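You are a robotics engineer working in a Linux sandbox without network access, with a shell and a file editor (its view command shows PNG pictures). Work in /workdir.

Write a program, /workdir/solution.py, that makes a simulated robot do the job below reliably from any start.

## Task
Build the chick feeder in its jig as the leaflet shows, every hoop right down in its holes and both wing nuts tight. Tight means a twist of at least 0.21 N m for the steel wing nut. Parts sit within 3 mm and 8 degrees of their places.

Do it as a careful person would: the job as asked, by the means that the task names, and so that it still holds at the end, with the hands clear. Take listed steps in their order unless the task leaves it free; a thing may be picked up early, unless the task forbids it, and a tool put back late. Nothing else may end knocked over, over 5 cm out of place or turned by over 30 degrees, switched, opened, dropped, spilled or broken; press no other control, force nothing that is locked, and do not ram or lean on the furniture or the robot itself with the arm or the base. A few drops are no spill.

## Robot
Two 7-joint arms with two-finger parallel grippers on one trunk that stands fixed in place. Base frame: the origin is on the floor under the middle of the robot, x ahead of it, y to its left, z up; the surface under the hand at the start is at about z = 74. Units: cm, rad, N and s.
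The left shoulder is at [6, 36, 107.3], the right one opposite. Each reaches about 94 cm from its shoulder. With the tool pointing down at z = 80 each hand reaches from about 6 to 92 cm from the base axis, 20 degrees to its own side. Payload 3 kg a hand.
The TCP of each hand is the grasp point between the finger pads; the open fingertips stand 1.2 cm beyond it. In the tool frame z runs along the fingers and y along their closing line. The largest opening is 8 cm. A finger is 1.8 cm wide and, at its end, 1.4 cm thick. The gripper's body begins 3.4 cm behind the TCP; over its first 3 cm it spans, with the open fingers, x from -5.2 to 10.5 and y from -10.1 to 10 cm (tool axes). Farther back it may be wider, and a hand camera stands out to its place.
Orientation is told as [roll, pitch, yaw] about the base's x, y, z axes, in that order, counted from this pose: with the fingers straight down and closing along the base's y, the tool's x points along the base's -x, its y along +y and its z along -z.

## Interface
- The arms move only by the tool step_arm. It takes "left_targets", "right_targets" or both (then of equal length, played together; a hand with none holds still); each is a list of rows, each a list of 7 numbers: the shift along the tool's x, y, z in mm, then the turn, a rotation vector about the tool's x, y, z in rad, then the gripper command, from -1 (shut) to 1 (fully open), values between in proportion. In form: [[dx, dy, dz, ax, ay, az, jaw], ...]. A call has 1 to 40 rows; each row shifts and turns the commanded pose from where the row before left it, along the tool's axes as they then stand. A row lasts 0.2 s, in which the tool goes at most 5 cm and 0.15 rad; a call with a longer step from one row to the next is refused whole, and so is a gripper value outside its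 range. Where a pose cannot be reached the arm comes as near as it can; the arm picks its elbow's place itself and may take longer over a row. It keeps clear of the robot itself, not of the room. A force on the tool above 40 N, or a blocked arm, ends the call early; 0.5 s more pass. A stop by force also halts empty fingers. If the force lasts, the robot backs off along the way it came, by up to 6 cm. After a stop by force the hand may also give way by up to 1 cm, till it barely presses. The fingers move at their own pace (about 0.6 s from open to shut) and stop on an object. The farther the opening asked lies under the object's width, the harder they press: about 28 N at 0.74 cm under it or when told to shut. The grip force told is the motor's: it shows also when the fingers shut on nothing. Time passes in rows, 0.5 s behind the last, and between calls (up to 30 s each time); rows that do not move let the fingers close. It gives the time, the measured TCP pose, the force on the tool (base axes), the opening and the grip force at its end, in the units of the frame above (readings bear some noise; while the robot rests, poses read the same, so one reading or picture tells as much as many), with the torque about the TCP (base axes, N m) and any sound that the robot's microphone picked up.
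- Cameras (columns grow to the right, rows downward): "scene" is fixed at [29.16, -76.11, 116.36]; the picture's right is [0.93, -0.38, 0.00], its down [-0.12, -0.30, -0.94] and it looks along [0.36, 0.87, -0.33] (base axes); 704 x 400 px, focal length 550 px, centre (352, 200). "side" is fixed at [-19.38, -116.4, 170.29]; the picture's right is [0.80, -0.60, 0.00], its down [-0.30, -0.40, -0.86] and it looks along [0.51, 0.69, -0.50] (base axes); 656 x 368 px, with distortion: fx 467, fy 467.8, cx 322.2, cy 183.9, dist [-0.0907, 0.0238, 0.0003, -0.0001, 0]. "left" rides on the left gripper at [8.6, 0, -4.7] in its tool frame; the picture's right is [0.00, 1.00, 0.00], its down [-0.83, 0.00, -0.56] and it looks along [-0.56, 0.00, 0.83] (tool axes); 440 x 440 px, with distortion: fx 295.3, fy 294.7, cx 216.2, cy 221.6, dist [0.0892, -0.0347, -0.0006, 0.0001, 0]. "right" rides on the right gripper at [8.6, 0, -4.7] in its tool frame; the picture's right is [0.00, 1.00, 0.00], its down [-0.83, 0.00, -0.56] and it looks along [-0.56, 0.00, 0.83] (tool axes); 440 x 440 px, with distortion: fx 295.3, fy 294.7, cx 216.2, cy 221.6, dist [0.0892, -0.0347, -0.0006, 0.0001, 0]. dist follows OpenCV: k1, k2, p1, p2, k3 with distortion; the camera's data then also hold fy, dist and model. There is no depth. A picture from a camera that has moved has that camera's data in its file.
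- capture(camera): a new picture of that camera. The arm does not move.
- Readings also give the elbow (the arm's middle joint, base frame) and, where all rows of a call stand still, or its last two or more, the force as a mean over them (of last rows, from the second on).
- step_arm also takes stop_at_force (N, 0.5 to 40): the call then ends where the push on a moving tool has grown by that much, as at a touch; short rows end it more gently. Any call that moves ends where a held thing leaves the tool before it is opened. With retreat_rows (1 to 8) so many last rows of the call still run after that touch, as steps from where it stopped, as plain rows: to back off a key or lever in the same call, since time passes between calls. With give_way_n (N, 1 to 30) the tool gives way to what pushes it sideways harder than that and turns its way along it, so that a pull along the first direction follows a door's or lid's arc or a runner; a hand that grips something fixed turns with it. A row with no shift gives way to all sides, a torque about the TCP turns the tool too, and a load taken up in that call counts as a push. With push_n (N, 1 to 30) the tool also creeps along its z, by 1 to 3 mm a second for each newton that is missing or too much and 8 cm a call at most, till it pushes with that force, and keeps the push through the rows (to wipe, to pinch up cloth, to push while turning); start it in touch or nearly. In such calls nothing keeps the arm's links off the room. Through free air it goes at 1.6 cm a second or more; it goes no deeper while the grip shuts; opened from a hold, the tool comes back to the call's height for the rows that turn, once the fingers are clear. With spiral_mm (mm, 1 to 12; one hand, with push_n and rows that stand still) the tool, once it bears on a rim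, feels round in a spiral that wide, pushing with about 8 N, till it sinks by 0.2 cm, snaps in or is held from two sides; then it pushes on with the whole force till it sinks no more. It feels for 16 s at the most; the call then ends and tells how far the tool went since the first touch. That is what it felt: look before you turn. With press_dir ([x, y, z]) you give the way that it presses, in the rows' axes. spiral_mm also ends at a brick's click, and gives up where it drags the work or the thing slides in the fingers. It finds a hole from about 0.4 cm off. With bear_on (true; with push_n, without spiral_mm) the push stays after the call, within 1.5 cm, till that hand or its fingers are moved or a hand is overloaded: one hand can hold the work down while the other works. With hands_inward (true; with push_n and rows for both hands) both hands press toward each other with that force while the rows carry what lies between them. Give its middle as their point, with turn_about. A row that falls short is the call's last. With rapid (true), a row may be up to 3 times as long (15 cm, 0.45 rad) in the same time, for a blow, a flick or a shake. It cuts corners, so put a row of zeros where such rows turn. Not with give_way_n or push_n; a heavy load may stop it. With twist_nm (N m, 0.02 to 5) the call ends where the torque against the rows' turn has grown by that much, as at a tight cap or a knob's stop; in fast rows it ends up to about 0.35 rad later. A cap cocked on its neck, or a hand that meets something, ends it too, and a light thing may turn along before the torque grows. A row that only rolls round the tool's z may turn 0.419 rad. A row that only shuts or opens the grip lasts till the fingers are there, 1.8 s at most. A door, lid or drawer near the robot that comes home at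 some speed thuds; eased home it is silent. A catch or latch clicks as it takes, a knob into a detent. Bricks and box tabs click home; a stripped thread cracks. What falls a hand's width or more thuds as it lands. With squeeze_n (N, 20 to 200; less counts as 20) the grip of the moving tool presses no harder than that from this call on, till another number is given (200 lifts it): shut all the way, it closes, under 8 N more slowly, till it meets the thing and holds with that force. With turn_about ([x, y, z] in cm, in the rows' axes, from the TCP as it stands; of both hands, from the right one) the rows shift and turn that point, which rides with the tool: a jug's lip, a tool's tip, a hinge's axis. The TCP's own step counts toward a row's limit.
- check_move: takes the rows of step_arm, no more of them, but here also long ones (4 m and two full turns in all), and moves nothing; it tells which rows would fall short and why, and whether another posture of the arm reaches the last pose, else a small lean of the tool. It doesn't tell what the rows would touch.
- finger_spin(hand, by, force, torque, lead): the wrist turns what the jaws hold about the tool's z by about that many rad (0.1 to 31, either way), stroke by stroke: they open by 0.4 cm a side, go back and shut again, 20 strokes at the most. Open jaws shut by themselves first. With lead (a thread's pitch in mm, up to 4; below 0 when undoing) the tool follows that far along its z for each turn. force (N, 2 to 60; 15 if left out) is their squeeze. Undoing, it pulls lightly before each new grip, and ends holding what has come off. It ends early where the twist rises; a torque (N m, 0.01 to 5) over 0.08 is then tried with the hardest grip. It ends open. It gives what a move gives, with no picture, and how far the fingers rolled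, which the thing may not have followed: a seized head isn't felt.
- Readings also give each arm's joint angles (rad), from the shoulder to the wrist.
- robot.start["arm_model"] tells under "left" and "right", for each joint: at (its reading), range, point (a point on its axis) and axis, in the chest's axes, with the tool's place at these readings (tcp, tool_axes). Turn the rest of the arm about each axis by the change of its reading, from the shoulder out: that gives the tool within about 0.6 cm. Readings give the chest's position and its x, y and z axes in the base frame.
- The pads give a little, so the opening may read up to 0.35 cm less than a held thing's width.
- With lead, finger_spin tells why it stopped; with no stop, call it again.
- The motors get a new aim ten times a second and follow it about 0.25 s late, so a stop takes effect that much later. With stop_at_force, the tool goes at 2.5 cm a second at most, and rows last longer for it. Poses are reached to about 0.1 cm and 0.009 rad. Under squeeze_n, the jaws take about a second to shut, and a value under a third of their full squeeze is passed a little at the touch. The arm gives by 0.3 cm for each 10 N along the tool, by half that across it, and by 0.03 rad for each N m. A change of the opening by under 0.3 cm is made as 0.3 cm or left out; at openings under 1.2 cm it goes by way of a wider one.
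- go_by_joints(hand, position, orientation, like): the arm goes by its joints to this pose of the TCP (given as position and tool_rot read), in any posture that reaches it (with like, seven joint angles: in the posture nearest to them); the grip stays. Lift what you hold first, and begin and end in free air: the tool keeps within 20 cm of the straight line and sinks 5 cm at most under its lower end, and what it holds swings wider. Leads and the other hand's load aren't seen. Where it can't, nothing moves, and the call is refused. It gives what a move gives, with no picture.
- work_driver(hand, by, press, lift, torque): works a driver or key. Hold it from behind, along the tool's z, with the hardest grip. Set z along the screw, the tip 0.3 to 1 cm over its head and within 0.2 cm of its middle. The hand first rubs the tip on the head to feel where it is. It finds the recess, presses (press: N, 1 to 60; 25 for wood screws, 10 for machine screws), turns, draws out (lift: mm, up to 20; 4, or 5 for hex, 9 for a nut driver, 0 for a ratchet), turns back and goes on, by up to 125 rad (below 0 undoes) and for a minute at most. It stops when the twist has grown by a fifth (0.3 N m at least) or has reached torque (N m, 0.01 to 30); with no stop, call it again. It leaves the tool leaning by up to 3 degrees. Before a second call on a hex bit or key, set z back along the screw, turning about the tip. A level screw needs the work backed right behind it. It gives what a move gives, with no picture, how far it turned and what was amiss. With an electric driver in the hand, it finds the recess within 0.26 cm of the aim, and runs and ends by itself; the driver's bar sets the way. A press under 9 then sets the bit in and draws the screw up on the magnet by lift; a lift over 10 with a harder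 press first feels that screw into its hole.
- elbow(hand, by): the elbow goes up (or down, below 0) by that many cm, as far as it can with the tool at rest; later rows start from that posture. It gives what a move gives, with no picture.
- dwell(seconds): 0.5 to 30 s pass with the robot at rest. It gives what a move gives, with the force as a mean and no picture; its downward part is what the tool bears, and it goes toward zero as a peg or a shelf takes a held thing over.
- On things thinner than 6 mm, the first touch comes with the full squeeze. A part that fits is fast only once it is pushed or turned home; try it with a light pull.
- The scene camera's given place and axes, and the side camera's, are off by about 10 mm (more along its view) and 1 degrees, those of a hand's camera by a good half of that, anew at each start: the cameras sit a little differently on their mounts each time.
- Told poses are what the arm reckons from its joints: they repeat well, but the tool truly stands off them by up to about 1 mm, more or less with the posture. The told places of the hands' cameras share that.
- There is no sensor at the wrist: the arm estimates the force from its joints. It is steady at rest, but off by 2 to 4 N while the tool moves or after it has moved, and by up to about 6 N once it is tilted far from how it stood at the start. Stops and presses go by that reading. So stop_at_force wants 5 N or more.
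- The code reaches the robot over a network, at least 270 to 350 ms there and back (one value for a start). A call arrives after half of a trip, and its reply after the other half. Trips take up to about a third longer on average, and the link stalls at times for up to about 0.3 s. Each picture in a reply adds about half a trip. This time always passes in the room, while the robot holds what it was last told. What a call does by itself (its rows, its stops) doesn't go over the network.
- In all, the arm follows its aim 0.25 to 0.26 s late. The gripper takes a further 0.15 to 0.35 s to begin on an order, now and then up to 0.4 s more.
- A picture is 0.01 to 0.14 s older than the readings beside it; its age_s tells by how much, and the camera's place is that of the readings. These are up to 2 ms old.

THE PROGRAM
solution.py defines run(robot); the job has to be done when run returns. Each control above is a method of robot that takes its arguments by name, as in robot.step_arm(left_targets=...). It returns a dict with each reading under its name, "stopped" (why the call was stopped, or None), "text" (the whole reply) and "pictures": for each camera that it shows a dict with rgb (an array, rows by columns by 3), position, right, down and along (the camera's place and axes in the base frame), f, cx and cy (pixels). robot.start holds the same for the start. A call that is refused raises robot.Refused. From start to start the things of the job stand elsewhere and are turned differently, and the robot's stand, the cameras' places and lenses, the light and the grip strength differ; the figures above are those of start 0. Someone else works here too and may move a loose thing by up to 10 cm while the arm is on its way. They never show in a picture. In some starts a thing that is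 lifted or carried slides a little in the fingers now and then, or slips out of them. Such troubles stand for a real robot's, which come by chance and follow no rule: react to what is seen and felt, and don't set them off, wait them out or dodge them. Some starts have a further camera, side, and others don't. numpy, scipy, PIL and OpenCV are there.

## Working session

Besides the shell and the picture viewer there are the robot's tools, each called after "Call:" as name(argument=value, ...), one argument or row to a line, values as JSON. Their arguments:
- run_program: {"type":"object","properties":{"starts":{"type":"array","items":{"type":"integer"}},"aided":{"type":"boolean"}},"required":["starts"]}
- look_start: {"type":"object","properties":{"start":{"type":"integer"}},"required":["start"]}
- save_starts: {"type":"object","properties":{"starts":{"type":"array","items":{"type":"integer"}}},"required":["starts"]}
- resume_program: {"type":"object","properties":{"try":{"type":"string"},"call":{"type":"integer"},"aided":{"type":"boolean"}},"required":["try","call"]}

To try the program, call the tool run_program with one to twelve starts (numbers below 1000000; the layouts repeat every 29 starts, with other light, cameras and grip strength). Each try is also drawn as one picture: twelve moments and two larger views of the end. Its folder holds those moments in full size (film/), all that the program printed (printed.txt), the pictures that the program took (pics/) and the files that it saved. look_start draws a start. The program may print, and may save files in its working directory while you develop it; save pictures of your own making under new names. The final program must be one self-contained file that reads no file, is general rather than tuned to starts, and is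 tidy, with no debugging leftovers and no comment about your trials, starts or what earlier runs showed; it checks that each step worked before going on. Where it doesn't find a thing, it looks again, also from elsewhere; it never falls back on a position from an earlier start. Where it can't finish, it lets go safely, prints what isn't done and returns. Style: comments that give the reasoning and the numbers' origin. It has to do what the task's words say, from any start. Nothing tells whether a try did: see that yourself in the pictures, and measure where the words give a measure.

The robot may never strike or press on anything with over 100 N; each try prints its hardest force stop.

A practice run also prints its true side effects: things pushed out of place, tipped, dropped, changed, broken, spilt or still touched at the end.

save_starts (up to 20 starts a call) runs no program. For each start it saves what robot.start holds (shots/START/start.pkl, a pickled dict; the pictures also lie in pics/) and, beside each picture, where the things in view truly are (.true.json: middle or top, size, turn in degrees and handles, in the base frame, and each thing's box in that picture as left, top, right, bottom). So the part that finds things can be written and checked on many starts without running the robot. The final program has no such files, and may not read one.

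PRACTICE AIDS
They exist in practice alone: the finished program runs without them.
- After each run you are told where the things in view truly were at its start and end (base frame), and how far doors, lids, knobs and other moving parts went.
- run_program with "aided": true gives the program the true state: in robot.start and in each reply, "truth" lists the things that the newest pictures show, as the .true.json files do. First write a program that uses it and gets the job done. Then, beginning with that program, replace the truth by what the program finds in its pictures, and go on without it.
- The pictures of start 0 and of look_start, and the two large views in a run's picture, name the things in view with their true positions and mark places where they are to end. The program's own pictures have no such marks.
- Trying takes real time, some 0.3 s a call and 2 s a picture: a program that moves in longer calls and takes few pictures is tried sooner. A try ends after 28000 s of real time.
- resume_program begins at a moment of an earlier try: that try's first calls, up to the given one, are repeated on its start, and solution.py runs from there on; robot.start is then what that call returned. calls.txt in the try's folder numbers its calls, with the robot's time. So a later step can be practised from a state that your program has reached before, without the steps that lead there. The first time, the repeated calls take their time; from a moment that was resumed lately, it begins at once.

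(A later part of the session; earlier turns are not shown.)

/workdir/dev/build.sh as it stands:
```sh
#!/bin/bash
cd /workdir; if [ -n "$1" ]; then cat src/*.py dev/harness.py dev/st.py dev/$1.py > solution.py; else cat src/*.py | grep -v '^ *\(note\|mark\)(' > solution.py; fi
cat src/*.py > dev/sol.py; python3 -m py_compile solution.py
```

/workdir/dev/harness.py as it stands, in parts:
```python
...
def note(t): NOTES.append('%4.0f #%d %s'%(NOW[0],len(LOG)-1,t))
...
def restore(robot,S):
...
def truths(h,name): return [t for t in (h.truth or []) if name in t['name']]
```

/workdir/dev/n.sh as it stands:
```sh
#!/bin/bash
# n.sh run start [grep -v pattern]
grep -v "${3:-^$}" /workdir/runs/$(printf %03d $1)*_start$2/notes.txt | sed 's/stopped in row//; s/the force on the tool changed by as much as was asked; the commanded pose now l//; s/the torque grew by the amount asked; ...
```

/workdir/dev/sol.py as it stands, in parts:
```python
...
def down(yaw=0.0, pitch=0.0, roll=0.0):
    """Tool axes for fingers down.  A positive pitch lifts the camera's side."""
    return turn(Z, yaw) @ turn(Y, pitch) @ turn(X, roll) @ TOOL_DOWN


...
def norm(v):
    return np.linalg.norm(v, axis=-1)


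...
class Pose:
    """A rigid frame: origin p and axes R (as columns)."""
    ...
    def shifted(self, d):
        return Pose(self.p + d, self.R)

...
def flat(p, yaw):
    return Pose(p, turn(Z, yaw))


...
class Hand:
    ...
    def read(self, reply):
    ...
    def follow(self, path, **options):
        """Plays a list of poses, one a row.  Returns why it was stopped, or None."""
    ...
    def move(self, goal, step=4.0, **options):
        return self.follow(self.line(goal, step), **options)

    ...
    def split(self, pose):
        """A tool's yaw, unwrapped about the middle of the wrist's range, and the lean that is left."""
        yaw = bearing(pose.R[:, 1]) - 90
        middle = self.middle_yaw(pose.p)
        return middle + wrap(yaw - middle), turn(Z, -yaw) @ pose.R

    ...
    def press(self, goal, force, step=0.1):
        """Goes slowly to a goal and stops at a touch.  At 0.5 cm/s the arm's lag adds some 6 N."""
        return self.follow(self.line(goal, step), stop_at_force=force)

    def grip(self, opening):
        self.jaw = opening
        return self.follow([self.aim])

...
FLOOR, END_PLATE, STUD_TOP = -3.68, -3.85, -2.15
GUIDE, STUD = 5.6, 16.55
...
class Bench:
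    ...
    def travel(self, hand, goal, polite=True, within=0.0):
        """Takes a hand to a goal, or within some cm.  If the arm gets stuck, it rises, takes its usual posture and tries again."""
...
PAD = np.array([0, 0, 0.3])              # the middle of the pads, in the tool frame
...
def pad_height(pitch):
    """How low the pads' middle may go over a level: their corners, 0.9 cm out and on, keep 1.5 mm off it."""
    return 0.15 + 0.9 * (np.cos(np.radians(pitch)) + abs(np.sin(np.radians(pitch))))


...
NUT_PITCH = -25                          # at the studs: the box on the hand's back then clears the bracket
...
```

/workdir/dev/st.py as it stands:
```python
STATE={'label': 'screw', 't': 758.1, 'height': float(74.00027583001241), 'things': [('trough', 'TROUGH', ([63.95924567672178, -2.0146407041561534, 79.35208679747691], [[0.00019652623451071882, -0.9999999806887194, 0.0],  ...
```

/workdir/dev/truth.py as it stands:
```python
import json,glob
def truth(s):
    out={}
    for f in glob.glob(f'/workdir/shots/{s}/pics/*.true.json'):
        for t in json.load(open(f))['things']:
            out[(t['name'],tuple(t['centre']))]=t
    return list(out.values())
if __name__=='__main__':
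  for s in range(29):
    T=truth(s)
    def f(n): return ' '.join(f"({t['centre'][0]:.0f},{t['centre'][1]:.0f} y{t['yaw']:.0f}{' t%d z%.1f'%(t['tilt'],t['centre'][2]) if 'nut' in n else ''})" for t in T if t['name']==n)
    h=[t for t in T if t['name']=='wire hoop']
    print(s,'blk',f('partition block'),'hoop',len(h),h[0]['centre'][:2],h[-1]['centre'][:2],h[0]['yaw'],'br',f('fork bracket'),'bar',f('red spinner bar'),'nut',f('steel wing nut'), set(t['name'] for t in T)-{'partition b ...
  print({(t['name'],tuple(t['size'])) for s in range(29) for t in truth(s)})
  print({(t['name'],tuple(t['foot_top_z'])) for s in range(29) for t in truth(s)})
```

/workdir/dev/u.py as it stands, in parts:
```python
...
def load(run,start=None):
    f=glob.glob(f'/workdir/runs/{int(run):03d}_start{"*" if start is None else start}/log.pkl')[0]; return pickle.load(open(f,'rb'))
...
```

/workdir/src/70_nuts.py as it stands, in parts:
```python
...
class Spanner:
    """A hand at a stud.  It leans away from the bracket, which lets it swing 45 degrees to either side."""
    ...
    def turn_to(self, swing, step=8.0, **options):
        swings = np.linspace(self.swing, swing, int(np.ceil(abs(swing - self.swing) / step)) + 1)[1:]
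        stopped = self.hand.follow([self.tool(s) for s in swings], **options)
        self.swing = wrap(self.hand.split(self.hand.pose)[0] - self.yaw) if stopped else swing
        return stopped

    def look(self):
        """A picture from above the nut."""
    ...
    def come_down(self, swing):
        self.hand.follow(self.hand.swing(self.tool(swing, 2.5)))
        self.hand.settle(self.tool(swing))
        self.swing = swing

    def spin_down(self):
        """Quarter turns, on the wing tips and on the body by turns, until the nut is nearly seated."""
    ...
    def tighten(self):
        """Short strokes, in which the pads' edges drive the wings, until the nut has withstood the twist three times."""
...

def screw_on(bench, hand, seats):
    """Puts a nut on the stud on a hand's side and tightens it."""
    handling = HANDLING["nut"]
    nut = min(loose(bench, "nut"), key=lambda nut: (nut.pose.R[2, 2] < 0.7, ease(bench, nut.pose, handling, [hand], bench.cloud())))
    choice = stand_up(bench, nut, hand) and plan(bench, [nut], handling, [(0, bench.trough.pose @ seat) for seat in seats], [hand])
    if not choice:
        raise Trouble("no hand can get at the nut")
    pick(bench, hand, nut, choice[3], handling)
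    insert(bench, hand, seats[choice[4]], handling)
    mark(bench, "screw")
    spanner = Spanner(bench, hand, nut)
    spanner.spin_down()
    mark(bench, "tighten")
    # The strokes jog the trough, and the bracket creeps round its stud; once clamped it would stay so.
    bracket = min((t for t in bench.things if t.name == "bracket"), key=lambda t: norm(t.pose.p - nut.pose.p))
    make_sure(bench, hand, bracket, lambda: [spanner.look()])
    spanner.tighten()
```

```bash
cd /workdir && cat > dev/slips.py <<'EOF'
import glob,re,collections,sys
import numpy as np
tot=collections.Counter(); per=collections.defaultdict(collections.Counter)
for f in sorted(glob.glob('/workdir/runs/*/notes.txt')):
    run=f.split('/')[-2]; kind=None; tg=0; st=int(run.split('start')[1].split('_')[0])
    if int(run[:3])<int(sys.argv[1]): continue
    for l in open(f):
        m=re.match(r'\s*(\d+) #\d+ (.*)',l)
        if not m: continue
        t,x=int(m[1]),m[2]
        if x.startswith('refit'): kind=x.split()[1]
        if x.startswith('grip'): tg=t; tot[kind]+=1; per[st][kind]+=1; w=x.split()[1]
        if 'left the tool' in x and x.startswith('STOP'): print(run,kind,'DROP after',t-tg,'t',t,'w',w,x[x.index('['):][:24])
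        if x.startswith('hold'):
            v=[np.array(b.split(),float) for b in re.findall(r'\[([^\]]*)\]',x)]
            if len(v)>=2 and (np.linalg.norm(v[0])>0.45 or np.abs(v[1]).max()>5): print(run,kind,'slide after',t-tg,'t',t,x[:70])
print(tot); print({s:sum(c.values()) for s,c in per.items()})
EOF
python3 dev/slips.py 15; grep -h "grasp_force" runs/026_start*/notes.txt | head
```

```text
015_start12 None slide after 236 t 236 hold partition 0.57 [-0.48 -0.    0.09] [-0.  -0.1  0. ]
015_start12 None slide after 286 t 286 hold partition 0.64 [-0.52  0.02 -0.02] [-0.   0.3  0.4]
015_start12 None slide after 305 t 305 hold partition 0.62 [-0.38  0.01  0.26] [-0.1  3.3  0.1]
015_start12 None slide after 330 t 330 hold partition 0.62 [ 0.02 -0.01 -0.45] [-0.2  1.2 -0. ]
017_start7 None slide after 549 t 549 hold bracket 0.56 [-0.   -0.94 -0.84] [-3.5  0.  -0.1]
017_start7 None slide after 554 t 554 hold bracket 0.61 [-0.05  0.8   0.08] [3.5 0.2 0.1]
017_start7 None slide after 561 t 561 hold bracket 0.96 [-0.07  0.45  0.18] [ 1.2  0.4 -0.1]
017_start7 None slide after 575 t 575 hold bracket 0.92 [ 0.26 -0.31 -0.57] [-1.9 -1.4 -0.2]Traceback (most recent call last):
  File "/workdir/dev/slips.py", line 13, in <module>
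    if 'left the tool' in x and x.startswith('STOP'): print(run,kind,'DROP after',t-tg,'t',t,'w',w,x[x.index('['):][:24])
                                                                                                 ^
NameError: name 'w' is not defined
```

```bash
cd /workdir && sed -i 's/kind=None; tg=0;/kind=None; tg=0; w=0;/' dev/slips.py && python3 dev/slips.py 17 | cut -c1-170; grep -n "lifted\|slid\|slip" runs/026_start0/printed.txt | head -3; python3 - <<'EOF'
import pickle,glob
for s in (0,1,5,6,7,11):
    d=pickle.load(open(f'/workdir/shots/{s}/start.pkl','rb')); print(s,[k for k in d if k not in('pictures',)][:40] if s==0 else '')
EOF
```

```text
017_start7 None slide after 549 t 549 hold bracket 0.56 [-0.   -0.94 -0.84] [-3.5  0.  -0.1]
017_start7 None slide after 554 t 554 hold bracket 0.61 [-0.05  0.8   0.08] [3.5 0.2 0.1]
017_start7 None slide after 561 t 561 hold bracket 0.96 [-0.07  0.45  0.18] [ 1.2  0.4 -0.1]
017_start7 None slide after 575 t 575 hold bracket 0.92 [ 0.26 -0.31 -0.57] [-1.9 -1.4 -0.2]
1:the nut slipped out of the jaws [ 44.1 -13.4  78.3] t 249.7
3:the nut slipped out of the jaws [ 41.1 -12.8  77.4] t 311.8
0 ['stopped', 'text', 'time_s', 'left_position', 'left_tool_rot', 'left_ft_force', 'left_moment', 'left_opening', 'left_grasp_force', 'left_joint angles', 'left_elbow', 'right_position', 'right_tool_rot', 'right_ft_force', 'right_moment', 'right_opening', 'right_grasp_force', 'right_joint angles', 'right_elbow', 'chest position', 'chest axes', 'arm_model']
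1 
5 
6 
7 
11 Traceback (most recent call last):
  File "/workdir/dev/slips.py", line 13, in <module>
    if 'left the tool' in x and x.startswith('STOP'): print(run,kind,'DROP after',t-tg,'t',t,'w',w,x[x.index('['):][:24])
                                                                                                     ~~~~~~~^^^^^
ValueError: substring not found
```

```bash
cd /workdir && sed -i "s/x\[x.index('\['):\]\[:24\]/x[x.find('['):][:24]/" dev/slips.py && python3 dev/slips.py 17 | cut -c1-170
```

```text
017_start7 None slide after 549 t 549 hold bracket 0.56 [-0.   -0.94 -0.84] [-3.5  0.  -0.1]
017_start7 None slide after 554 t 554 hold bracket 0.61 [-0.05  0.8   0.08] [3.5 0.2 0.1]
017_start7 None slide after 561 t 561 hold bracket 0.96 [-0.07  0.45  0.18] [ 1.2  0.4 -0.1]
017_start7 None slide after 575 t 575 hold bracket 0.92 [ 0.26 -0.31 -0.57] [-1.9 -1.4 -0.2]
017_start7 None DROP after 643 t 643 w 0 e
021_start0 nut slide after 53 t 394 hold nut 0.87 [-0.01  0.11 -0.01] [ 5.7 -0.1 -0.1]
021_start0 nut slide after 81 t 422 hold nut 0.90 [ 0.    0.19 -0.01] [ 5.4  0.1 -0.2]
021_start0 nut slide after 52 t 843 hold nut 0.85 [ 0.  -0.1  0.1] [-8.8  0.  -0.1]
021_start20 nut slide after 5 t 787 hold nut 0.84 [0.01 0.01 0.06] [ 6.1  0.  -0. ]
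021_start20 nut DROP after 314 t 1096 w 2.99 [ 64.47 -12.92  78.12] F
021_start5 nut DROP after 7 t 139 w 2.98 [39.77 20.65 84.82] F[0.
022_start0 nut DROP after 6 t 240 w 2.88 [ 49.39 -41.96  77.05] F
022_start1 nut DROP after 8 t 724 w 2.97 [58.77  4.95 79.85] F[-0
022_start5 bracket slide after 6 t 353 hold bracket 0.55 [-0.13 -0.15 -0.79] [-0.1  0.7 -0.3]
022_start5 bracket slide after 8 t 355 hold bracket 0.53 [-0.09  2.29  0.92] [12.   0.3  0.6]
022_start5 bracket slide after 12 t 359 hold bracket 0.66 [-0.01 -0.37 -0.43] [-1.6  0.1 -0.1]
022_start5 bracket slide after 23 t 370 hold bracket 0.71 [-0.02 -0.28 -0.42] [-1.3  0.2 -0. ]
023_start11 nut DROP after 2 t 249 w 2.83 [ 43.84 -11.89  77.2 ] F
023_start11 nut DROP after 2 t 312 w 2.81 [ 43.92 -11.95  76.27] F
025_start0 nut DROP after 7 t 200 w 2.98 [ 57.97 -13.66  81.06] F
025_start7 partition DROP after 4 t 274 w 0.15 [53.08 20.85 84.88] F[-0
026_start0 nut DROP after 6 t 250 w 2.98 [ 43.06 -13.56  79.35] F
026_start0 nut DROP after 6 t 312 w 2.88 [ 41.09 -13.61  78.9 ] F
026_start11 bar slide after 18 t 1758 hold bar 0.88 [-0.14  0.04 -1.09] [0.  7.  0.2]
026_start6 nut DROP after 4 t 179 w 3.0 [ 72.31 -23.8   86.72] F
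Counter({'nut': 273, 'hoop': 108, 'bracket': 36, 'partition': 33, 'bar': 4})
{5: 44, 0: 35, 1: 32, 20: 55, 11: 69, 14: 29, 3: 48, 7: 31, 10: 19, 2: 16, 4: 21, 6: 18, 8: 23, 9: 14}
```

```bash
cd /workdir && for s in 7 8; do echo == $s; W=150 dev/n.sh 26 $s 'trough\|refit\|grip' | tail -32 | sed 's/inspect //' | awk '{printf "%s %s %s %s | %s\n",$1,$3,$4,$5,$NF}' | tr '\n' ';'; echo; done; W=150 dev/n.sh 26 7 'trough' | grep 'tighten\|wings\|probe\|hold nut' | tail -32
```

```text
== 7
1760 hoop 0.86 [-0.02 | 8)];1775 hoop 0.83 [-0.04 | 8)];1775 hoop 0.93 [-0.07 | 8)];1775 hoop 0.94 [ | 3)];1775 hoop 0.91 [-0.08 | 8)];1775 straighten hoop None | None;1775 straighten hoop None | None;1775 straighten hoop None | None;1775 straighten hoop None | None;1775 straighten hoop None | None;1775 straighten hoop None | None;1789 hoop 0.83 [ | 8)];1789 hoop 0.89 [ | 8)];1789 hoop 0.87 [-0.01 | 8)];1789 hoop 0.87 [ | 8)];1806 hoop 0.86 [-0.06 | 8)];1806 hoop 0.90 [-0.07 | 8)];1806 hoop 0.93 [ | 3)];1806 hoop 0.93 [-0.08 | 8)];1806 straighten hoop None | None;1806 straighten hoop None | None;1806 straighten hoop None | None;1806 straighten hoop None | None;1806 straighten hoop None | None;1806 straighten hoop None | None;1806 straighten hoop None | None;1806 plan bar right | -0;1831 hold bar 0.95 | ];1834 hold bar 0.95 | 0.3];1839 probe [0. 0. | 0.5];1842 home False -0.10 | 2.8];1848 bar 0.99 [-0.03 | 1)];
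== 8
1711 hoop 0.83 [-0.09 | 8)];1711 hoop 0.87 [-0.09 | 8)];1711 straighten hoop 15.140118708475805 | 15.140118708475805;1735 straighten hoop None | None;1735 straighten hoop None | None;1735 straighten hoop None | None;1735 straighten hoop None | None;1735 straighten hoop 17.08847347994104 | 17.08847347994104;1780 straighten hoop None | None;1780 straighten hoop None | None;1799 hoop 0.89 [-0.09 | 8)];1799 hoop 0.87 [-0.03 | 8)];1799 hoop 0.76 [ | 8)];1799 hoop 0.83 [ | 8)];1810 hoop 0.83 [0.06 | 8)];1810 hoop 0.87 [ | 1)];1810 hoop 0.83 [-0.08 | 8)];1810 hoop 0.87 [-0.1 | 8)];1810 straighten hoop None | None;1810 straighten hoop None | None;1810 straighten hoop None | None;1810 straighten hoop None | None;1810 straighten hoop None | None;1810 straighten hoop None | None;1810 straighten hoop None | None;1810 plan bar right | 5;1831 hold bar 0.93 | 0.2];1834 hold bar 0.99 | ];1838 probe [0. 0. | -0.6];1842 STOP 13 (right | 2.3];1842 home True -0.07 | 2.3];1847 bar 1.00 [ | 0)];
1178 #166 wings [0.71, 0.71, 0.65, 0.71] [ 0.07  0.02 -0.61] -171 [([59.1, 9.7, 76.7], -172.0, 0)]
1189 #166 tighten 45->17 w 1.43 pried 0.12 twist 0.43 F [ 3.9 -6.1  0.9] [ 0.4 -1.7 -0.5]
1192 #167 wings [0.69, 0.68, 0.69, 0.48] [ 0.05  0.04 -0.61] 147 [([58.9, 9.7, 76.7], 145.0, 0)]
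1205 #167 tighten 37->9 w 1.22 pried 0.36 twist 0.54 F [ 3.3 -0.1  0. ] [-1.1 -2.   0.9]
1207 #168 wings [0.66, 0.66, 0.44, 0.4] [ 0.06  0.03 -0.61] 134 [([58.9, 9.7, 76.7], 134.0, 0)]
1219 #168 tighten 24->-4 w 1.22 pried 0.58 twist 0.46 F [ 3.9 -6.   3.2] [-1.7 -2.1 -0.1]
1220 #169 wings [0.66, 0.66, 0.55, 0.41] [ 0.06  0.03 -0.64] 132 [([58.9, 9.7, 76.7], 131.0, 0)]
1263 #175 hold nut 0.73 [ 0.    0.   -0.05] [ 0.  -0.2  0.1]
1266 #176 hold nut 0.77 [ 0.   -0.    0.01] [-0.  -0.1  0.1]
1273 #176 probe [0. 0. 0.] True 0.10 F [0.5 1.  1.1]
1274 #177 hold nut 0.76 [-0.    0.   -0.02] [-0.  -0.1  0.1]
1279 #177 probe [0.11 0.   0.  ] True 0.06 F [-0.3  1.1  1.5]
1280 #178 hold nut 0.77 [ 0. -0.  0.] [-0.  -0.1  0.1]
1285 #178 probe [-0.11  0.    0.  ] False 0.43 F [1.1 2.5 1.6]
1559 #186 wings [0.65, 0.65, 0.65, 0.49] [-0.05  0.02 -0.57] 139 [([58.9, -23.6, 76.7], -41.0, 0)]
1569 #186 tighten 29->1 w 1.22 pried 0.00 twist 0.03 F [0.8 2.4 3.8] [0.7 1.6 3.9]
1570 #187 wings [0.8, 0.68, 0.53, 0.59] [-0.06 -0.   -0.57] 110 [([59.0, -23.7, 76.7], -70.0, 0)]
1580 #187 tighten -0->-28 w 1.21 pried 0.00 twist 0.01 F [-3.6  1.5  2.1] [-0.6  0.5  1.9]
1582 #188 wings [0.75, 0.55, 0.58, 0.5] [-0.05 -0.01 -0.58] -99 [([59.1, -23.6, 76.7], -99.0, 0)]
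1592 #188 tighten -17->-45 w 1.26 pried -0.04 twist 0.04 F [-2.6  1.6  2.6] [-0.1  1.3  1.9]
1595 #189 wings [0.68, 0.68, 0.46, 0.53] [-0.06 -0.   -0.59] -116 [([59.1, -23.6, 76.7], -116.0, 0)]
1605 #189 tighten -17->-45 w 1.21 pried 0.00 twist 0.03 F [-6.2  1.4  2. ] [-0.4  1.1  1.3]
1608 #190 wings [0.73, 0.73, 0.72, 0.72] [-0.06 -0.01 -0.59] -155 [([59.1, -23.6, 76.7], -154.0, 0)]
1618 #190 tighten 45->17 w 2.87 pried 0.00 twist 0.08 F [0.1 0.7 2.7] [-0.1  1.2  2.7]
1620 #191 wings [0.77, 0.77, 0.77, 0.76] [-0.05 -0.01 -0.62] 180 [([59.1, -23.6, 76.7], 177.0, 0)]
1630 #191 tighten 45->17 w 1.29 pried 0.14 twist 0.56 F [-4.   1.   3.7] [0.6 0.7 2.1]
1633 #192 wings [0.65, 0.65, 0.65, 0.49] [-0.03  0.01 -0.58] 138 [([59.1, -23.6, 76.7], 138.0, 0)]
1644 #192 tighten 28->0 w 1.21 pried 0.20 twist 0.76 F [-1.2 -0.8  1.9] [1.2 1.7 2.1]
1646 #193 wings [0.79, 0.62, 0.79, 0.58] [-0.04 -0.   -0.59] 121 [([59.1, -23.5, 76.7], 121.0, 0)]
1656 #193 tighten 11->-17 w 1.21 pried 0.52 twist 0.51 F [-6.7  6.8  5.6] [0.3 0.1 1.7]
1659 #194 wings [0.77, 0.64, 0.53, 0.57] [-0.03 -0.   -0.6 ] 119 [([59.1, -23.5, 76.7], 119.0, 0)]
1839 #217 probe [0. 0. 0.] False 0.36 F [-0.1  1.1  0.5]
```

View /workdir/runs/026_start8/film.png

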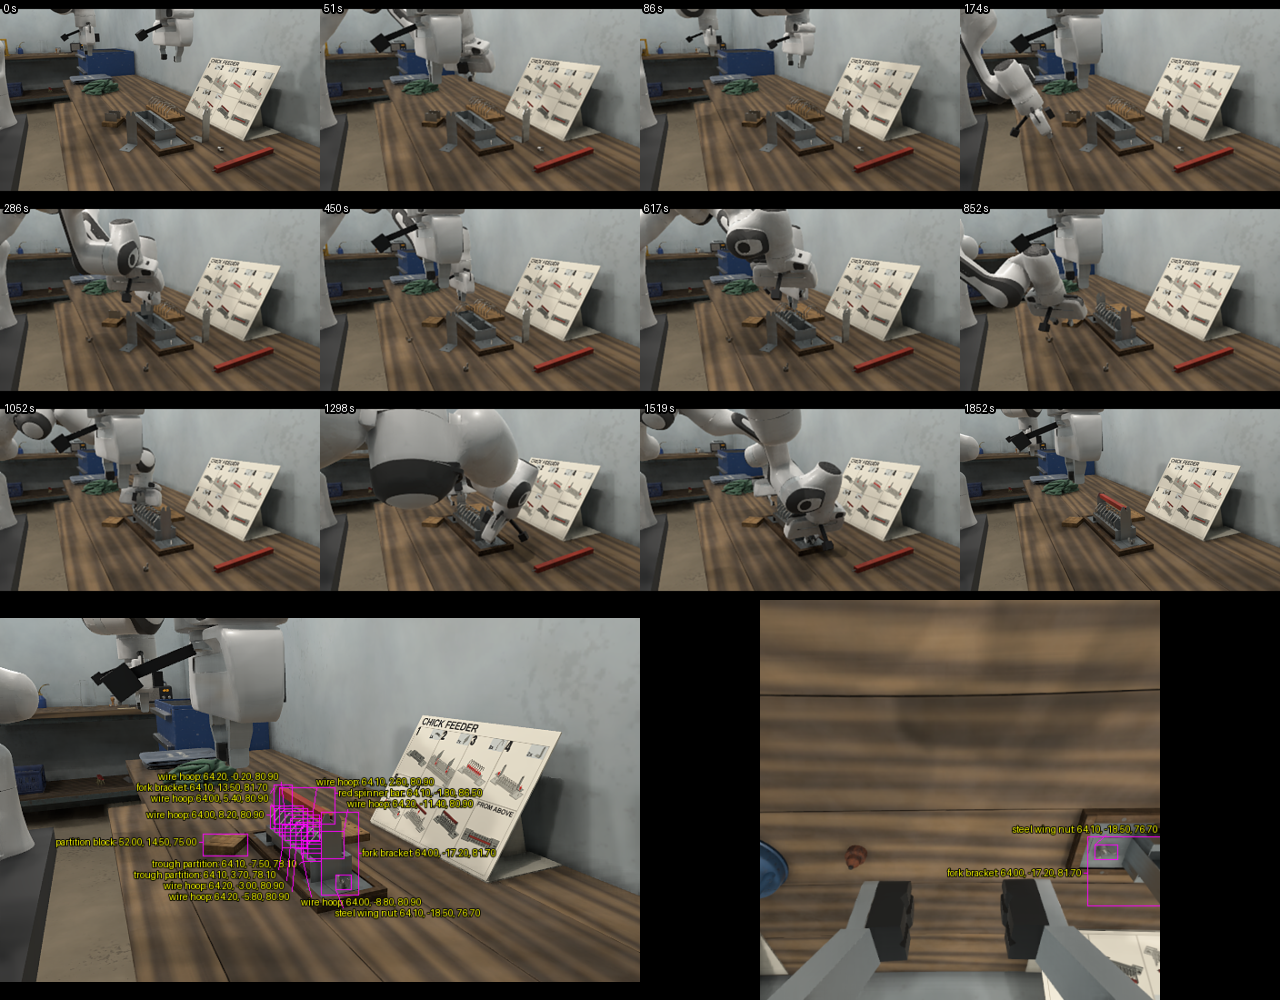

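```bash
cd /workdir && cat dev/u.py | head -50; cat dev/state.py; cat dev/e15.py; cat > dev/lean.py <<'EOF'
import sys,pickle,glob
L=pickle.load(open(glob.glob('/workdir/runs/%03d*_start%s/log.pkl'%(int(sys.argv[1]),sys.argv[2]))[0],'rb'))
last=None
for i,e in enumerate(L):
    hs=sorted([t for t in e['truth'] or [] if t['name']=='wire hoop' and abs(t['centre'][2]-80.9)<0.2],key=lambda t:-t['centre'][1])
    s=' '.join('%.1f:%d'%(t['centre'][1],t['tilt']) for t in hs)
    if len(hs)>=6 and s!=last: print(i,int(e['t']),e['tag'],s); last=s
EOF
python3 dev/lean.py 26 8 | tail -32; python3 -c "
import pickle
L=pickle.load(open('/workdir/runs/026_start8/log.pkl','rb'))
for t in L[-2]['truth'][:6]: print(t)"
```

```text
import sys,pickle,glob,cv2,numpy as np
sys.path.insert(0,'/workdir/dev')
from sol import *
from truth import truth
import sol; sol.note=lambda t:print(t); sol.mark=lambda *a:None
np.set_printoptions(suppress=True,precision=3,linewidth=200)
def load(run,start=None):
    f=glob.glob(f'/workdir/runs/{int(run):03d}_start{"*" if start is None else start}/log.pkl')[0]; return pickle.load(open(f,'rb'))
def starts(run): return sorted(int(f.split('start')[1].split('/')[0]) for f in glob.glob(f'/workdir/runs/{int(run):03d}_start*/log.pkl'))
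def mont(ims,cols,out='/workdir/dev/a.png'):
    ims=[cv2.cvtColor(i,cv2.COLOR_GRAY2BGR) if i.ndim==2 else i for i in ims]
    h=max(i.shape[0] for i in ims); w=max(i.shape[1] for i in ims)
    ims=[cv2.copyMakeBorder(i,0,h-i.shape[0],0,w-i.shape[1],0) for i in ims]
    while len(ims)%cols: ims.append(ims[0]*0)
    cv2.imwrite(out,np.vstack([np.hstack(ims[i:i+cols]) for i in range(0,len(ims),cols)]))
def V(l,mount=None): return View(l['pic'],l['mount'] if mount is None else mount,l['open'],l.get('hues'))
def draw(v,pts=(),sc=1.,box=None,txt='',gam=.8,pts2=()):
    im=v.rgb[:,:,::-1]; x0=y0=0
    if box is not None:
        x0,y0,x1,y1=[int(b) for b in box]; im=cv2.getRectSubPix(np.ascontiguousarray(im),(x1-x0,y1-y0),((x0+x1-1)/2,(y0+y1-1)/2))
    im=cv2.resize(im,None,fx=sc,fy=sc,interpolation=cv2.INTER_CUBIC if sc>=1 else cv2.INTER_AREA)
    im=(255*(im/255.)**gam).astype(np.uint8)
    for P,col in ((pts,(0,255,0)),(pts2,(0,0,255))):
      if len(P):
        for u in v.project(np.array(P).reshape(-1,3)):
            c=(u-[x0,y0]+.5)*sc-.5; cv2.circle(im,(int(c[0]*16),int(c[1]*16)),12,col,-1,cv2.LINE_AA,4)
    if txt: cv2.putText(im,txt,(3,13),0,.45,(0,255,255),1)
    return im
def around(v,p,half): u=v.project(p); return (u[0]-half,u[1]-half,u[0]+half,u[1]+half)
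def grid(v,o,ex,ey,w,h,res=.02,step=.5,gam=.75,txt=''):
    nx,ny=int(w/res/2),int(h/res/2)
    a,b=np.meshgrid(np.arange(-nx,nx+1)*res,-np.arange(-ny,ny+1)*res)
    im=v.sample(v.rgb,np.array(o)+a[...,None]*ex+b[...,None]*ey)[:,:,::-1]; im=(255*(im/255.)**gam).astype(np.uint8).copy()
    for i in range(-60,61):
        for j in range(-60,61):
            u,t=int(round(i*step/res+nx)),int(round(-j*step/res+ny))
            if 0<=u<=2*nx and 0<=t<=2*ny: cv2.circle(im,(u,t),2 if (i%2==0 and j%2==0) else 1,(0,0,255) if i==0 or j==0 else (0,255,0),-1)
    if txt: cv2.putText(im,txt,(3,13),0,.45,(0,255,255),1)
    return im
def TT(l): return Pose(*l['trough'])
def tr(run,s,name): return [t for t in pickle.load(open(f'/workdir/runs/{int(run):03d}_start{s}/truth.pkl','rb')) if t['name']==name]
def drawo(v,o,sc=1,box=None,txt='',boxes=(),anywhere=False,gam=.8):
    idx=edge_profiles(v,o,1,boxes,anywhere)[0]; return draw(v,o.points[idx],sc,box,txt,gam)
def survey_views(run,s):
    L=load(run,s)
    if run==10:
        M=pickle.load(open('/workdir/dev/m10.pkl','rb')); return [V(l,M[s,l['side']][0]) for l in L if l['tag']=='survey'],flat(*M[s,'left'][1:])
    return [V(l) for l in L if l['tag']=='survey'],TT(L[-1])
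def hues_of(run,s,side,T,mount):
    shots=[V(l,mount) for l in load(run,s) if l['side']==side and l['tag'] in('cal','calibrate')]
"""state.py run start [label-index]: lists marks with their call numbers, or writes dev/st.py"""
import sys,pickle,glob,re
d=glob.glob(f'/workdir/runs/{int(sys.argv[1]):03d}*_start{sys.argv[2]}')[0]
M=pickle.load(open(d+'/marks.pkl','rb'))
calls=[l for l in open(d+'/calls.txt')]
def callno(t):
    best=None
    for l in calls:
        m=re.match(r'\s*(\d+)\D+?([\d.]+)',l)
        if m and float(m.group(2))<=t+0.051: best=int(m.group(1))
    return best
if len(sys.argv)<4:
    print(' | '.join(f"{i}:{m['label']}@{callno(m['t'])}" for i,m in enumerate(M)))
else:
    m=M[int(sys.argv[3])]; open('/workdir/dev/st.py','w').write('STATE='+repr(m).replace('np.float64','float')+'\n'); print(d,m['label'],'call',callno(m['t']),m['t'])
def main(robot):
    B=restore(robot,STATE); h=B.right
    nut=[t for t in B.things if t.name=='nut' and t.seat is not None and t.seat.p[0]<0][0]
    S=Spanner(B,h,nut); S.wings(); S.come_down(0); out=[]
    def br(tag):
        h.look(); t=[t for t in truths(h,'bracket') if t['centre'][1]<-10]; tr=truths(h,'feeder trough')
        out.append(f"{tag}{t[0]['yaw']:.0f}" if t else tag+'?')
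    turned=0
    while turned<2000:
        start=S.swing; S.shut(); br('s'); S.sunk=S.TRAVEL*(turned+90)/2160
        S.turn_to(-45,twist_nm=.45); br('t'); f=h.force; h.grip(S.OPENING); br('o'); turned+=start-S.swing; S.turn_to(45); br('b')
        note(' '.join(out)+f' {f} {h.force}'); out.clear()
114 615 look_at_work 7.9:3 5.1:2 2.4:4 -0.5:2 -3.3:2 -6.1:2
123 660 look_at_work 7.9:3 5.1:2 2.4:4 -0.5:2 -3.3:2 -6.1:2 -8.9:1
132 710 look_at_work 7.9:3 5.1:2 2.4:4 -0.5:2 -3.3:2 -6.1:2 -8.9:1 -11.7:1
158 893 look_at_work 7.9:3 5.1:2 2.4:4 -0.5:2 -3.3:2 -6.1:2 -8.9:2 -11.7:2
159 1117 look_at_work 8.1:8 5.3:8 2.5:8 -0.3:8 -3.1:8 -5.9:8 -8.7:8 -11.5:8
162 1148 look_at_work 8.0:8 5.2:8 2.4:8 -0.4:8 -3.2:8 -6.0:8 -8.8:8 -11.6:8
163 1162 look_at_work 8.1:8 5.3:8 2.5:8 -0.3:8 -3.1:8 -5.9:8 -8.7:8 -11.5:8
181 1522 look_at_work 8.2:8 5.4:8 2.6:8 -0.2:8 -3.0:8 -5.8:8 -8.6:8 -11.4:8
182 1534 look_at_work 8.1:8 5.3:8 2.5:8 -0.3:8 -3.1:8 -5.9:8 -8.7:8 -11.5:8
185 1573 look_at_work 8.2:8 5.4:8 2.6:8 -0.2:8 -3.0:8 -5.8:8 -8.6:8 -11.4:8
195 1671 look_at_work 8.2:8 5.4:8 2.6:8 -0.5:1 -3.0:8 -5.8:8 -8.6:8 -11.4:8
196 1693 close_looks 8.2:8 5.4:8 2.6:8 -0.2:7 -3.0:8 -5.8:8 -8.6:8 -11.4:8
203 1726 look_at_work 8.2:8 5.4:8 2.6:8 -0.4:1 -3.0:8 -5.8:8 -8.6:8 -11.4:8
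204 1749 take 8.2:8 5.4:8 2.6:8 -0.4:3 -3.0:8 -5.8:8 -8.6:8 -11.4:8
206 1770 look_at_work 8.2:8 5.4:8 2.6:8 -0.2:8 -3.0:8 -5.8:8 -9.0:2 -11.4:8
207 1791 close_looks 8.2:8 5.4:8 2.6:8 -0.2:8 -3.0:8 -5.8:8 -8.8:1 -11.4:8
{'name': 'trough partition', 'centre': [64.1, -7.5, 78.1], 'size': [0.2, 5.4, 4.8], 'yaw': 90.0, 'tilt': 0, 'foot_top_z': [75.7, 80.5]}
{'name': 'trough partition', 'centre': [64.1, 3.7, 78.1], 'size': [0.2, 5.4, 4.8], 'yaw': -90.0, 'tilt': 0, 'foot_top_z': [75.7, 80.5]}
{'name': 'wire hoop', 'centre': [64.0, 8.2, 80.9], 'size': [0.4, 7.4, 5.8], 'yaw': -90.0, 'tilt': 8, 'foot_top_z': [78.0, 83.8]}
{'name': 'wire hoop', 'centre': [64.0, 5.4, 80.9], 'size': [0.4, 7.4, 5.8], 'yaw': -90.0, 'tilt': 8, 'foot_top_z': [78.0, 83.8]}
{'name': 'wire hoop', 'centre': [64.1, 2.6, 80.9], 'size': [0.4, 7.4, 5.8], 'yaw': -90.0, 'tilt': 8, 'foot_top_z': [78.0, 83.8]}
{'name': 'wire hoop', 'centre': [64.2, -0.2, 80.9], 'size': [0.4, 7.4, 5.8], 'yaw': -90.0, 'tilt': 8, 'foot_top_z': [78.0, 83.8]}
```

```bash
cd /workdir && python3 - <<'EOF'
def sub(path, old, new):
    s=open(path).read()
    assert s.count(old)==1, (path, s.count(old), old[:60])
    open(path,'w').write(s.replace(old,new))
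sub('src/70_nuts.py','''def screw_on(bench''','''def hold_down(bench, hand):
    """Presses the end plate on a hand's side into the jig, with a finger on either side of the bracket's foot."""
    end = hand.trough @ flat([STUD * hand.sign, 0, END_PLATE], 90 + 90 * hand.sign)
    R = down(end.yaw, NUT_PITCH)
    touch = Pose(end([0.3, 0, pad_height(NUT_PITCH) - 0.15]) - R @ PAD, R)
    hand.jaw = 5.0
    bench.travel(hand, touch.shifted(4 * Z), polite=False)
    hand.move(touch.shifted(0.3 * Z), 0.6, stop_at_force=10)
    hand.follow([hand.aim] * 10, push_n=25, press_dir=[float(v) for v in -R[2]], bear_on=True)
    note(f"hold down {hand.pose.p - touch.p} {hand.force} {hand.reply['text'][-250:]}")


def screw_on(bench''')
EOF
python3 dev/state.py 26 8
cat > dev/e17.py <<'EOF'
def main(robot):
    B=restore(robot,STATE); h=B.left; o=B.right
    nut=[t for t in B.things if t.name=='nut' and t.seat is not None and t.seat.p[0]>0][0]
    S=Spanner(B,h,nut); hold_down(B,o)
    def tl(tag):
        h.look(); note(tag+' '+' '.join(str(t['tilt']) for t in truths(h,'wire hoop'))+str([(t['centre'],t['yaw']) for t in truths(h,'bracket')+truths(h,'feeder trough')])+f' {o.reply["right_ft_force"] if 0 else h.reply["right_ft_force"]}')
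    sh=S.shut
    def shut(): tl('b'); sh()
    S.shut=shut
    S.spin_down(); S.look(); tl('spun'); S.tighten(); tl('tight')
    o.read(h.reply); o.move(o.aim.shifted(4*Z),0.5); note(f'{o.pose.p-o.aim.p}'); tl('off')
EOF
```

```text
0:step@54 | 1:step@101 | 2:step@127 | 3:step@151 | 4:step@178 | 5:step@207 | 6:step@235 | 7:step@263 | 8:step@291 | 9:step@320 | 10:step@348 | 11:step@377 | 12:step@405 | 13:step@448 | 14:step@470 | 15:screw@500 | 16:tighten@596 | 17:step@639 | 18:screw@669 | 19:tighten@765 | 20:step@845 | 21:step@930
```

```bash
cd /workdir && python3 dev/state.py 26 8 15 && dev/build.sh e17
```

```text
/workdir/runs/026_start8 screw call 500 891.7
```

Call:
resume_program(
  try="026_start8",
  call=500,
  aided=true,
)

```text
start 8: the program ran to its end; ended at 1210 s after 170 calls; force stops 1, the hardest at 40 N; side effects: none; picture: runs/027_start8/film.png
truly, at the start (base frame, cm): trough partition middle [53.3, 16.1, 77.2], turned -128.0 degrees; trough partition middle [50.8, 12.9, 77.2], turned -128.0 degrees; wire hoop middle [78.7, 29.3, 77.5], turned -91.0 degrees; wire hoop middle [78.6, 26.0, 77.5], turned -91.0 degrees; wire hoop middle [78.6, 22.8, 77.5], turned -91.0 degrees; wire hoop middle [78.5, 19.6, 77.5], turned -91.0 degrees; wire hoop middle [78.5, 16.4, 77.5], turned -91.0 degrees; wire hoop middle [78.4, 13.3, 77.5], turned -91.0 degrees; wire hoop middle [78.3, 10.0, 77.5], turned -91.0 degrees; wire hoop middle [78.3, 6.9, 77.5], turned -91.0 degrees; fork bracket middle [76.8, -16.3, 80.2], turned 107.0 degrees; fork bracket middle [50.8, -11.7, 80.2], turned -136.0 degrees; red spinner bar middle [80.1, -36.7, 74.8], turned -174.0 degrees; steel wing nut middle [72.8, 0.0, 74.7], turned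 -117.0 degrees; steel wing nut middle [78.1, -27.4, 74.7], turned 47.0 degrees; partition block middle [52.1, 14.5, 75.0], turned -128.0 degrees
truly, at the end (base frame, cm): trough partition middle [63.9, -7.7, 78.1], turned 90.0 degrees; trough partition middle [63.9, 3.5, 78.1], turned -90.0 degrees; wire hoop middle [63.9, 7.5, 80.9], turned -90.0 degrees; wire hoop middle [63.9, 5.2, 80.9], turned -90.0 degrees; wire hoop middle [63.9, 2.4, 80.9], turned -90.0 degrees; wire hoop middle [63.9, -0.4, 80.9], turned -90.0 degrees; wire hoop middle [63.9, -3.2, 80.9], turned -90.0 degrees; wire hoop middle [63.9, -6.0, 80.9], turned -90.0 degrees; wire hoop middle [63.9, -8.8, 80.9], turned -90.0 degrees; wire hoop middle [63.8, -11.6, 80.9], turned 90.0 degrees; fork bracket middle [64.0, 13.3, 81.7], turned 89.0 degrees; fork bracket middle [63.9, -17.5, 81.7], turned -91.0 degrees; red spinner bar middle [80.1, -36.7, 74.8], turned -174.0 degrees; steel wing nut middle [63.9, 14.6, 76.7], turned -58.0 degrees; steel wing nut middle [50.7, -28.6, 75.0], turned -134.0 degrees; partition block middle [52.0, 14.5, 75.0], turned -127.0 degrees
```

```bash
cd /workdir && W=200 dev/n.sh 27 8 'trough left\|stroke\|wings' | head -60
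```

```text
 901 #-1 STOP  2 (right hand): the force on the tool passed its limit at 40 N (the readings are from after the [ 63.95 -18.46  76.98] F[0.2 1.  0.2]
 901 #-1 hold down [-0.092  0.011  0.07 ] [0.2 1.  0.2]  [[1.0, 0.0, 0.0], [0.0, 1.0, 0.0], [0.0, 0.0, 1.0]]
stops so far: 1, the hardest at 40 N
 2 (right hand): the force on the tool passed its limit at 40 N (the readings are from after the stop); the commanded pose is now the measured one
 906 #1 b 3 2 5 2 2 2 2 2[([63.9, 13.2, 81.7], 90.0), ([64.0, -17.3, 81.7], -90.0)] [-2.4, -0.2, -1.4]
 915 #2 b 4 3 5 2 3 3 2 2[([64.0, 13.2, 81.7], 90.0), ([64.0, -17.3, 81.7], -90.0)] [-1.0, -0.3, -1.8]
 925 #3 b 8 8 8 8 8 8 8 8[([64.0, 13.2, 81.7], 90.0), ([64.0, -17.4, 81.7], -90.0)] [-0.7, 0.0, -0.9]
 935 #4 b 8 8 8 8 8 8 8 8[([64.0, 13.2, 81.7], 90.0), ([63.9, -17.4, 81.7], -90.0)] [-2.3, 0.3, -2.6]
 945 #5 b 8 8 8 8 8 8 8 8[([64.0, 13.2, 81.7], 89.0), ([63.9, -17.4, 81.7], -90.0)] [-1.8, -1.0, -1.7]
 955 #6 b 8 8 8 8 8 8 8 8[([64.0, 13.2, 81.7], 90.0), ([63.9, -17.4, 81.7], -90.0)] [-1.3, 0.5, -1.0]
 964 #7 b 8 8 8 8 8 8 8 8[([64.0, 13.2, 81.7], 90.0), ([63.9, -17.4, 81.7], -90.0)] [-1.3, -0.7, -1.5]
 974 #8 b 8 8 8 8 8 8 8 8[([63.9, 13.2, 81.7], 91.0), ([63.9, -17.4, 81.7], -90.0)] [-2.4, 0.4, -0.8]
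 984 #9 b 8 8 8 8 8 8 8 8[([64.0, 13.2, 81.7], 91.0), ([63.9, -17.4, 81.7], -90.0)] [-0.6, 2.1, -1.8]
 994 #10 b 8 8 8 8 8 8 8 8[([64.0, 13.2, 81.7], 90.0), ([63.9, -17.4, 81.7], -90.0)] [-0.1, 1.8, -1.8]
1003 #11 b 8 8 8 8 8 8 8 8[([64.1, 13.3, 81.7], 90.0), ([63.9, -17.4, 81.7], -90.0)] [-0.7, 0.2, -0.8]
1013 #12 b 8 8 8 8 8 8 8 8[([64.1, 13.2, 81.7], 91.0), ([63.9, -17.4, 81.7], -90.0)] [-1.0, 1.5, -2.5]
1023 #13 b 8 8 8 8 8 8 8 8[([64.0, 13.3, 81.7], 92.0), ([63.9, -17.4, 81.7], -90.0)] [0.1, 1.0, -0.9]
1034 #14 b 8 8 8 8 8 8 8 8[([64.1, 13.3, 81.7], 89.0), ([63.9, -17.4, 81.7], -90.0)] [-1.3, 0.5, 1.0]
1044 #15 b 8 8 8 8 8 8 8 8[([64.0, 13.3, 81.7], 89.0), ([63.9, -17.5, 81.7], -90.0)] [-2.4, 1.1, -0.1]
1054 #16 b 8 8 8 8 8 8 8 8[([64.1, 13.4, 81.7], 90.0), ([63.9, -17.4, 81.7], -90.0)] [-0.5, 1.3, -1.4]
1064 #17 b 8 8 8 8 8 8 8 8[([64.1, 13.5, 81.7], 90.0), ([63.9, -17.3, 81.7], -91.0)] [-1.5, 3.3, -0.6]
1075 #18 b 8 8 8 8 8 8 8 8[([64.1, 13.5, 81.7], 91.0), ([63.9, -17.3, 81.7], -91.0)] [-2.4, 1.2, -1.0]
1085 #19 b 8 8 8 8 8 8 8 8[([64.1, 13.4, 81.7], 92.0), ([63.9, -17.4, 81.7], -91.0)] [-2.1, -0.5, -0.1]
1094 #20 b 8 8 8 8 8 1 8 8[([64.1, 13.5, 81.7], 92.0), ([63.9, -17.4, 81.7], -91.0)] [-1.5, 1.0, -0.8]
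1105 #21 b 2 8 8 8 8 8 8 8[([64.1, 13.4, 81.7], 93.0), ([63.9, -17.3, 81.7], -91.0)] [-1.6, -0.1, -1.1]
1115 #22 b 8 8 8 8 8 8 8 8[([64.1, 13.3, 81.7], 89.0), ([63.9, -17.4, 81.7], -91.0)] [-2.1, 1.0, -1.1]
1125 #23 b 8 8 8 8 8 8 8 8[([64.1, 13.4, 81.7], 89.0), ([63.9, -17.3, 81.7], -91.0)] [-1.2, -0.6, -1.3]
1137 #25 spun 8 8 8 8 8 8 8 8[([64.1, 13.3, 81.7], 89.0), ([63.9, -17.4, 81.7], -91.0)] [-1.9, 0.0, -0.6]
1144 #27 b 8 8 8 8 8 8 8 8[([64.1, 13.3, 81.7], 89.0), ([63.9, -17.4, 81.7], -91.0)] [-2.4, 0.1, 0.2]
1150 #27 tighten -17->-45 w 1.2 pried 0.00 twist -0.07 F [-3.   3.4  1.3] [0.6 1.7 1. ]
1157 #29 b 8 8 8 8 8 8 8 8[([64.1, 13.4, 81.7], 89.0), ([64.0, -17.3, 81.7], -91.0)] [-0.4, 1.3, -0.3]
1163 #29 tighten 45->17 w 2.91 pried 0.00 twist 0.10 F [0.2 3.7 0.8] [-0.9  1.8  0.4]
1170 #31 b 8 8 8 8 8 8 8 8[([64.1, 13.3, 81.7], 89.0), ([64.0, -17.5, 81.7], -91.0)] [-1.5, 1.8, 0.2]
1176 #31 tighten 45->17 w 1.22 pried 0.05 twist 0.53 F [0.1 4.  2.7] [-0.7  1.5  0.2]
1182 #33 b 8 8 8 8 8 8 8 8[([64.0, 13.3, 81.7], 89.0), ([63.9, -17.5, 81.7], -91.0)] [-2.2, 0.1, -2.2]
1190 #33 tighten 23->-5 w 1.2 pried 0.39 twist 0.61 F [ 6.6  1.2 -0.1] [-0.9  2.6  0.5]
1195 #35 b 8 8 8 8 8 8 8 8[([64.0, 13.3, 81.7], 89.0), ([63.9, -17.5, 81.7], -91.0)] [-1.2, 0.6, -1.0]
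1204 #35 tighten 16->-12 w 1.2 pried 0.49 twist 0.49 F [ 7.8 -1.   1. ] [-0.4  2.1  0.1]
1206 #37 tight 8 8 8 8 8 8 8 8[([64.0, 13.3, 81.7], 89.0), ([63.9, -17.5, 81.7], -91.0)] [-1.5, 0.9, -1.1]
1209 #37 [ 0.     0.    -0.012]
1209 #38 off 8 8 8 8 8 8 8 8[([64.0, 13.3, 81.7], 89.0), ([63.9, -17.5, 81.7], -91.0)] [-1.5, 0.9, -1.1]
```

```bash
cd /workdir && python3 - <<'EOF'
def sub(path, old, new):
    s=open(path).read()
    assert s.count(old)==1, (path, s.count(old), old[:60])
    open(path,'w').write(s.replace(old,new))
sub('src/70_nuts.py','''    hand.move(touch.shifted(0.3 * Z), 0.6, stop_at_force=10)
    hand.follow([hand.aim] * 10, push_n=25,''','''    hand.move(touch.shifted(0.4 * Z), 0.6, stop_at_force=10)
    hand.press(touch.shifted(-0.4 * Z), 5, 0.05)
    hand.follow([hand.aim] * 15, push_n=20,''')
EOF
cat > dev/e17.py <<'EOF'
def main(robot):
    B=restore(robot,STATE); h=B.left; o=B.right
    nut=[t for t in B.things if t.name=='nut' and t.seat is not None and t.seat.p[0]>0][0]
    S=Spanner(B,h,nut); hold_down(B,o)
    def tl(tag):
        h.look(); note(tag+' '+' '.join(str(t['tilt']) for t in truths(h,'wire hoop'))+str([(t['centre'],t['yaw']) for t in truths(h,'bracket')+truths(h,'feeder trough')])+f' {h.reply["right_ft_force"]} {h.force}')
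    S.look(); S.come_down(0); turned=0
    while turned<900:
        start=S.swing; tl('b'); S.shut(); tl('s'); S.sunk=S.TRAVEL*(turned+90)/2160
        S.turn_to(-45,twist_nm=.45); tl('t'); h.grip(S.OPENING); tl('o'); turned+=start-S.swing; S.turn_to(45)
    o.read(h.reply); o.move(o.aim.shifted(4*Z),0.5); note(f'{o.pose.p-o.aim.p}'); tl('off')
EOF
dev/build.sh e17
```

```text
(no output)
```

Call:
resume_program(
  try="026_start8",
  call=500,
  aided=true,
)

```text
start 8: the program ran to its end; ended at 1040 s after 98 calls; force stops 1, the hardest at 40 N; side effects: none; picture: runs/028_start8/film.png
truly, at the start (base frame, cm): trough partition middle [53.3, 16.1, 77.2], turned -128.0 degrees; trough partition middle [50.8, 12.9, 77.2], turned -128.0 degrees; wire hoop middle [78.7, 29.3, 77.5], turned -91.0 degrees; wire hoop middle [78.6, 26.0, 77.5], turned -91.0 degrees; wire hoop middle [78.6, 22.8, 77.5], turned -91.0 degrees; wire hoop middle [78.5, 19.6, 77.5], turned -91.0 degrees; wire hoop middle [78.5, 16.4, 77.5], turned -91.0 degrees; wire hoop middle [78.4, 13.3, 77.5], turned -91.0 degrees; wire hoop middle [78.3, 10.0, 77.5], turned -91.0 degrees; wire hoop middle [78.3, 6.9, 77.5], turned -91.0 degrees; fork bracket middle [76.8, -16.3, 80.2], turned 107.0 degrees; fork bracket middle [50.8, -11.7, 80.2], turned -136.0 degrees; red spinner bar middle [80.1, -36.7, 74.8], turned -174.0 degrees; steel wing nut middle [72.8, 0.0, 74.7], turned -117.0 degrees; steel wing nut middle [78.1, -27.4, 74.7], turned 47.0 degrees; partition block middle [52.1, 14.5, 75.0], turned -128.0 degrees
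truly, at the end (base frame, cm): trough partition middle [64.0, -7.6, 78.1], turned 90.0 degrees; trough partition middle [64.1, 3.6, 78.1], turned -90.0 degrees; wire hoop middle [64.0, 8.1, 80.9], turned -90.0 degrees; wire hoop middle [64.1, 5.3, 80.9], turned -90.0 degrees; wire hoop middle [64.0, 2.5, 80.9], turned -90.0 degrees; wire hoop middle [64.0, -0.3, 80.9], turned -90.0 degrees; wire hoop middle [64.0, -5.9, 80.9], turned -90.0 degrees; wire hoop middle [64.0, -8.7, 80.9], turned -90.0 degrees; wire hoop middle [64.0, -11.5, 80.9], turned 90.0 degrees; fork bracket middle [64.0, 13.3, 81.7], turned 89.0 degrees; fork bracket middle [64.0, -17.3, 81.7], turned -90.0 degrees; red spinner bar middle [80.1, -36.7, 74.8], turned -174.0 degrees; steel wing nut middle [64.1, 14.6, 77.0], turned 63.0 degrees; steel wing nut middle [50.7, -28.6, 75.0], turned -134.0 degrees; partition block middle [52.0, 14.5, 75.0], turned -127.0 degrees; hoop block middle [78.5, 18.0, 74.9], turned -91.0 degrees
```

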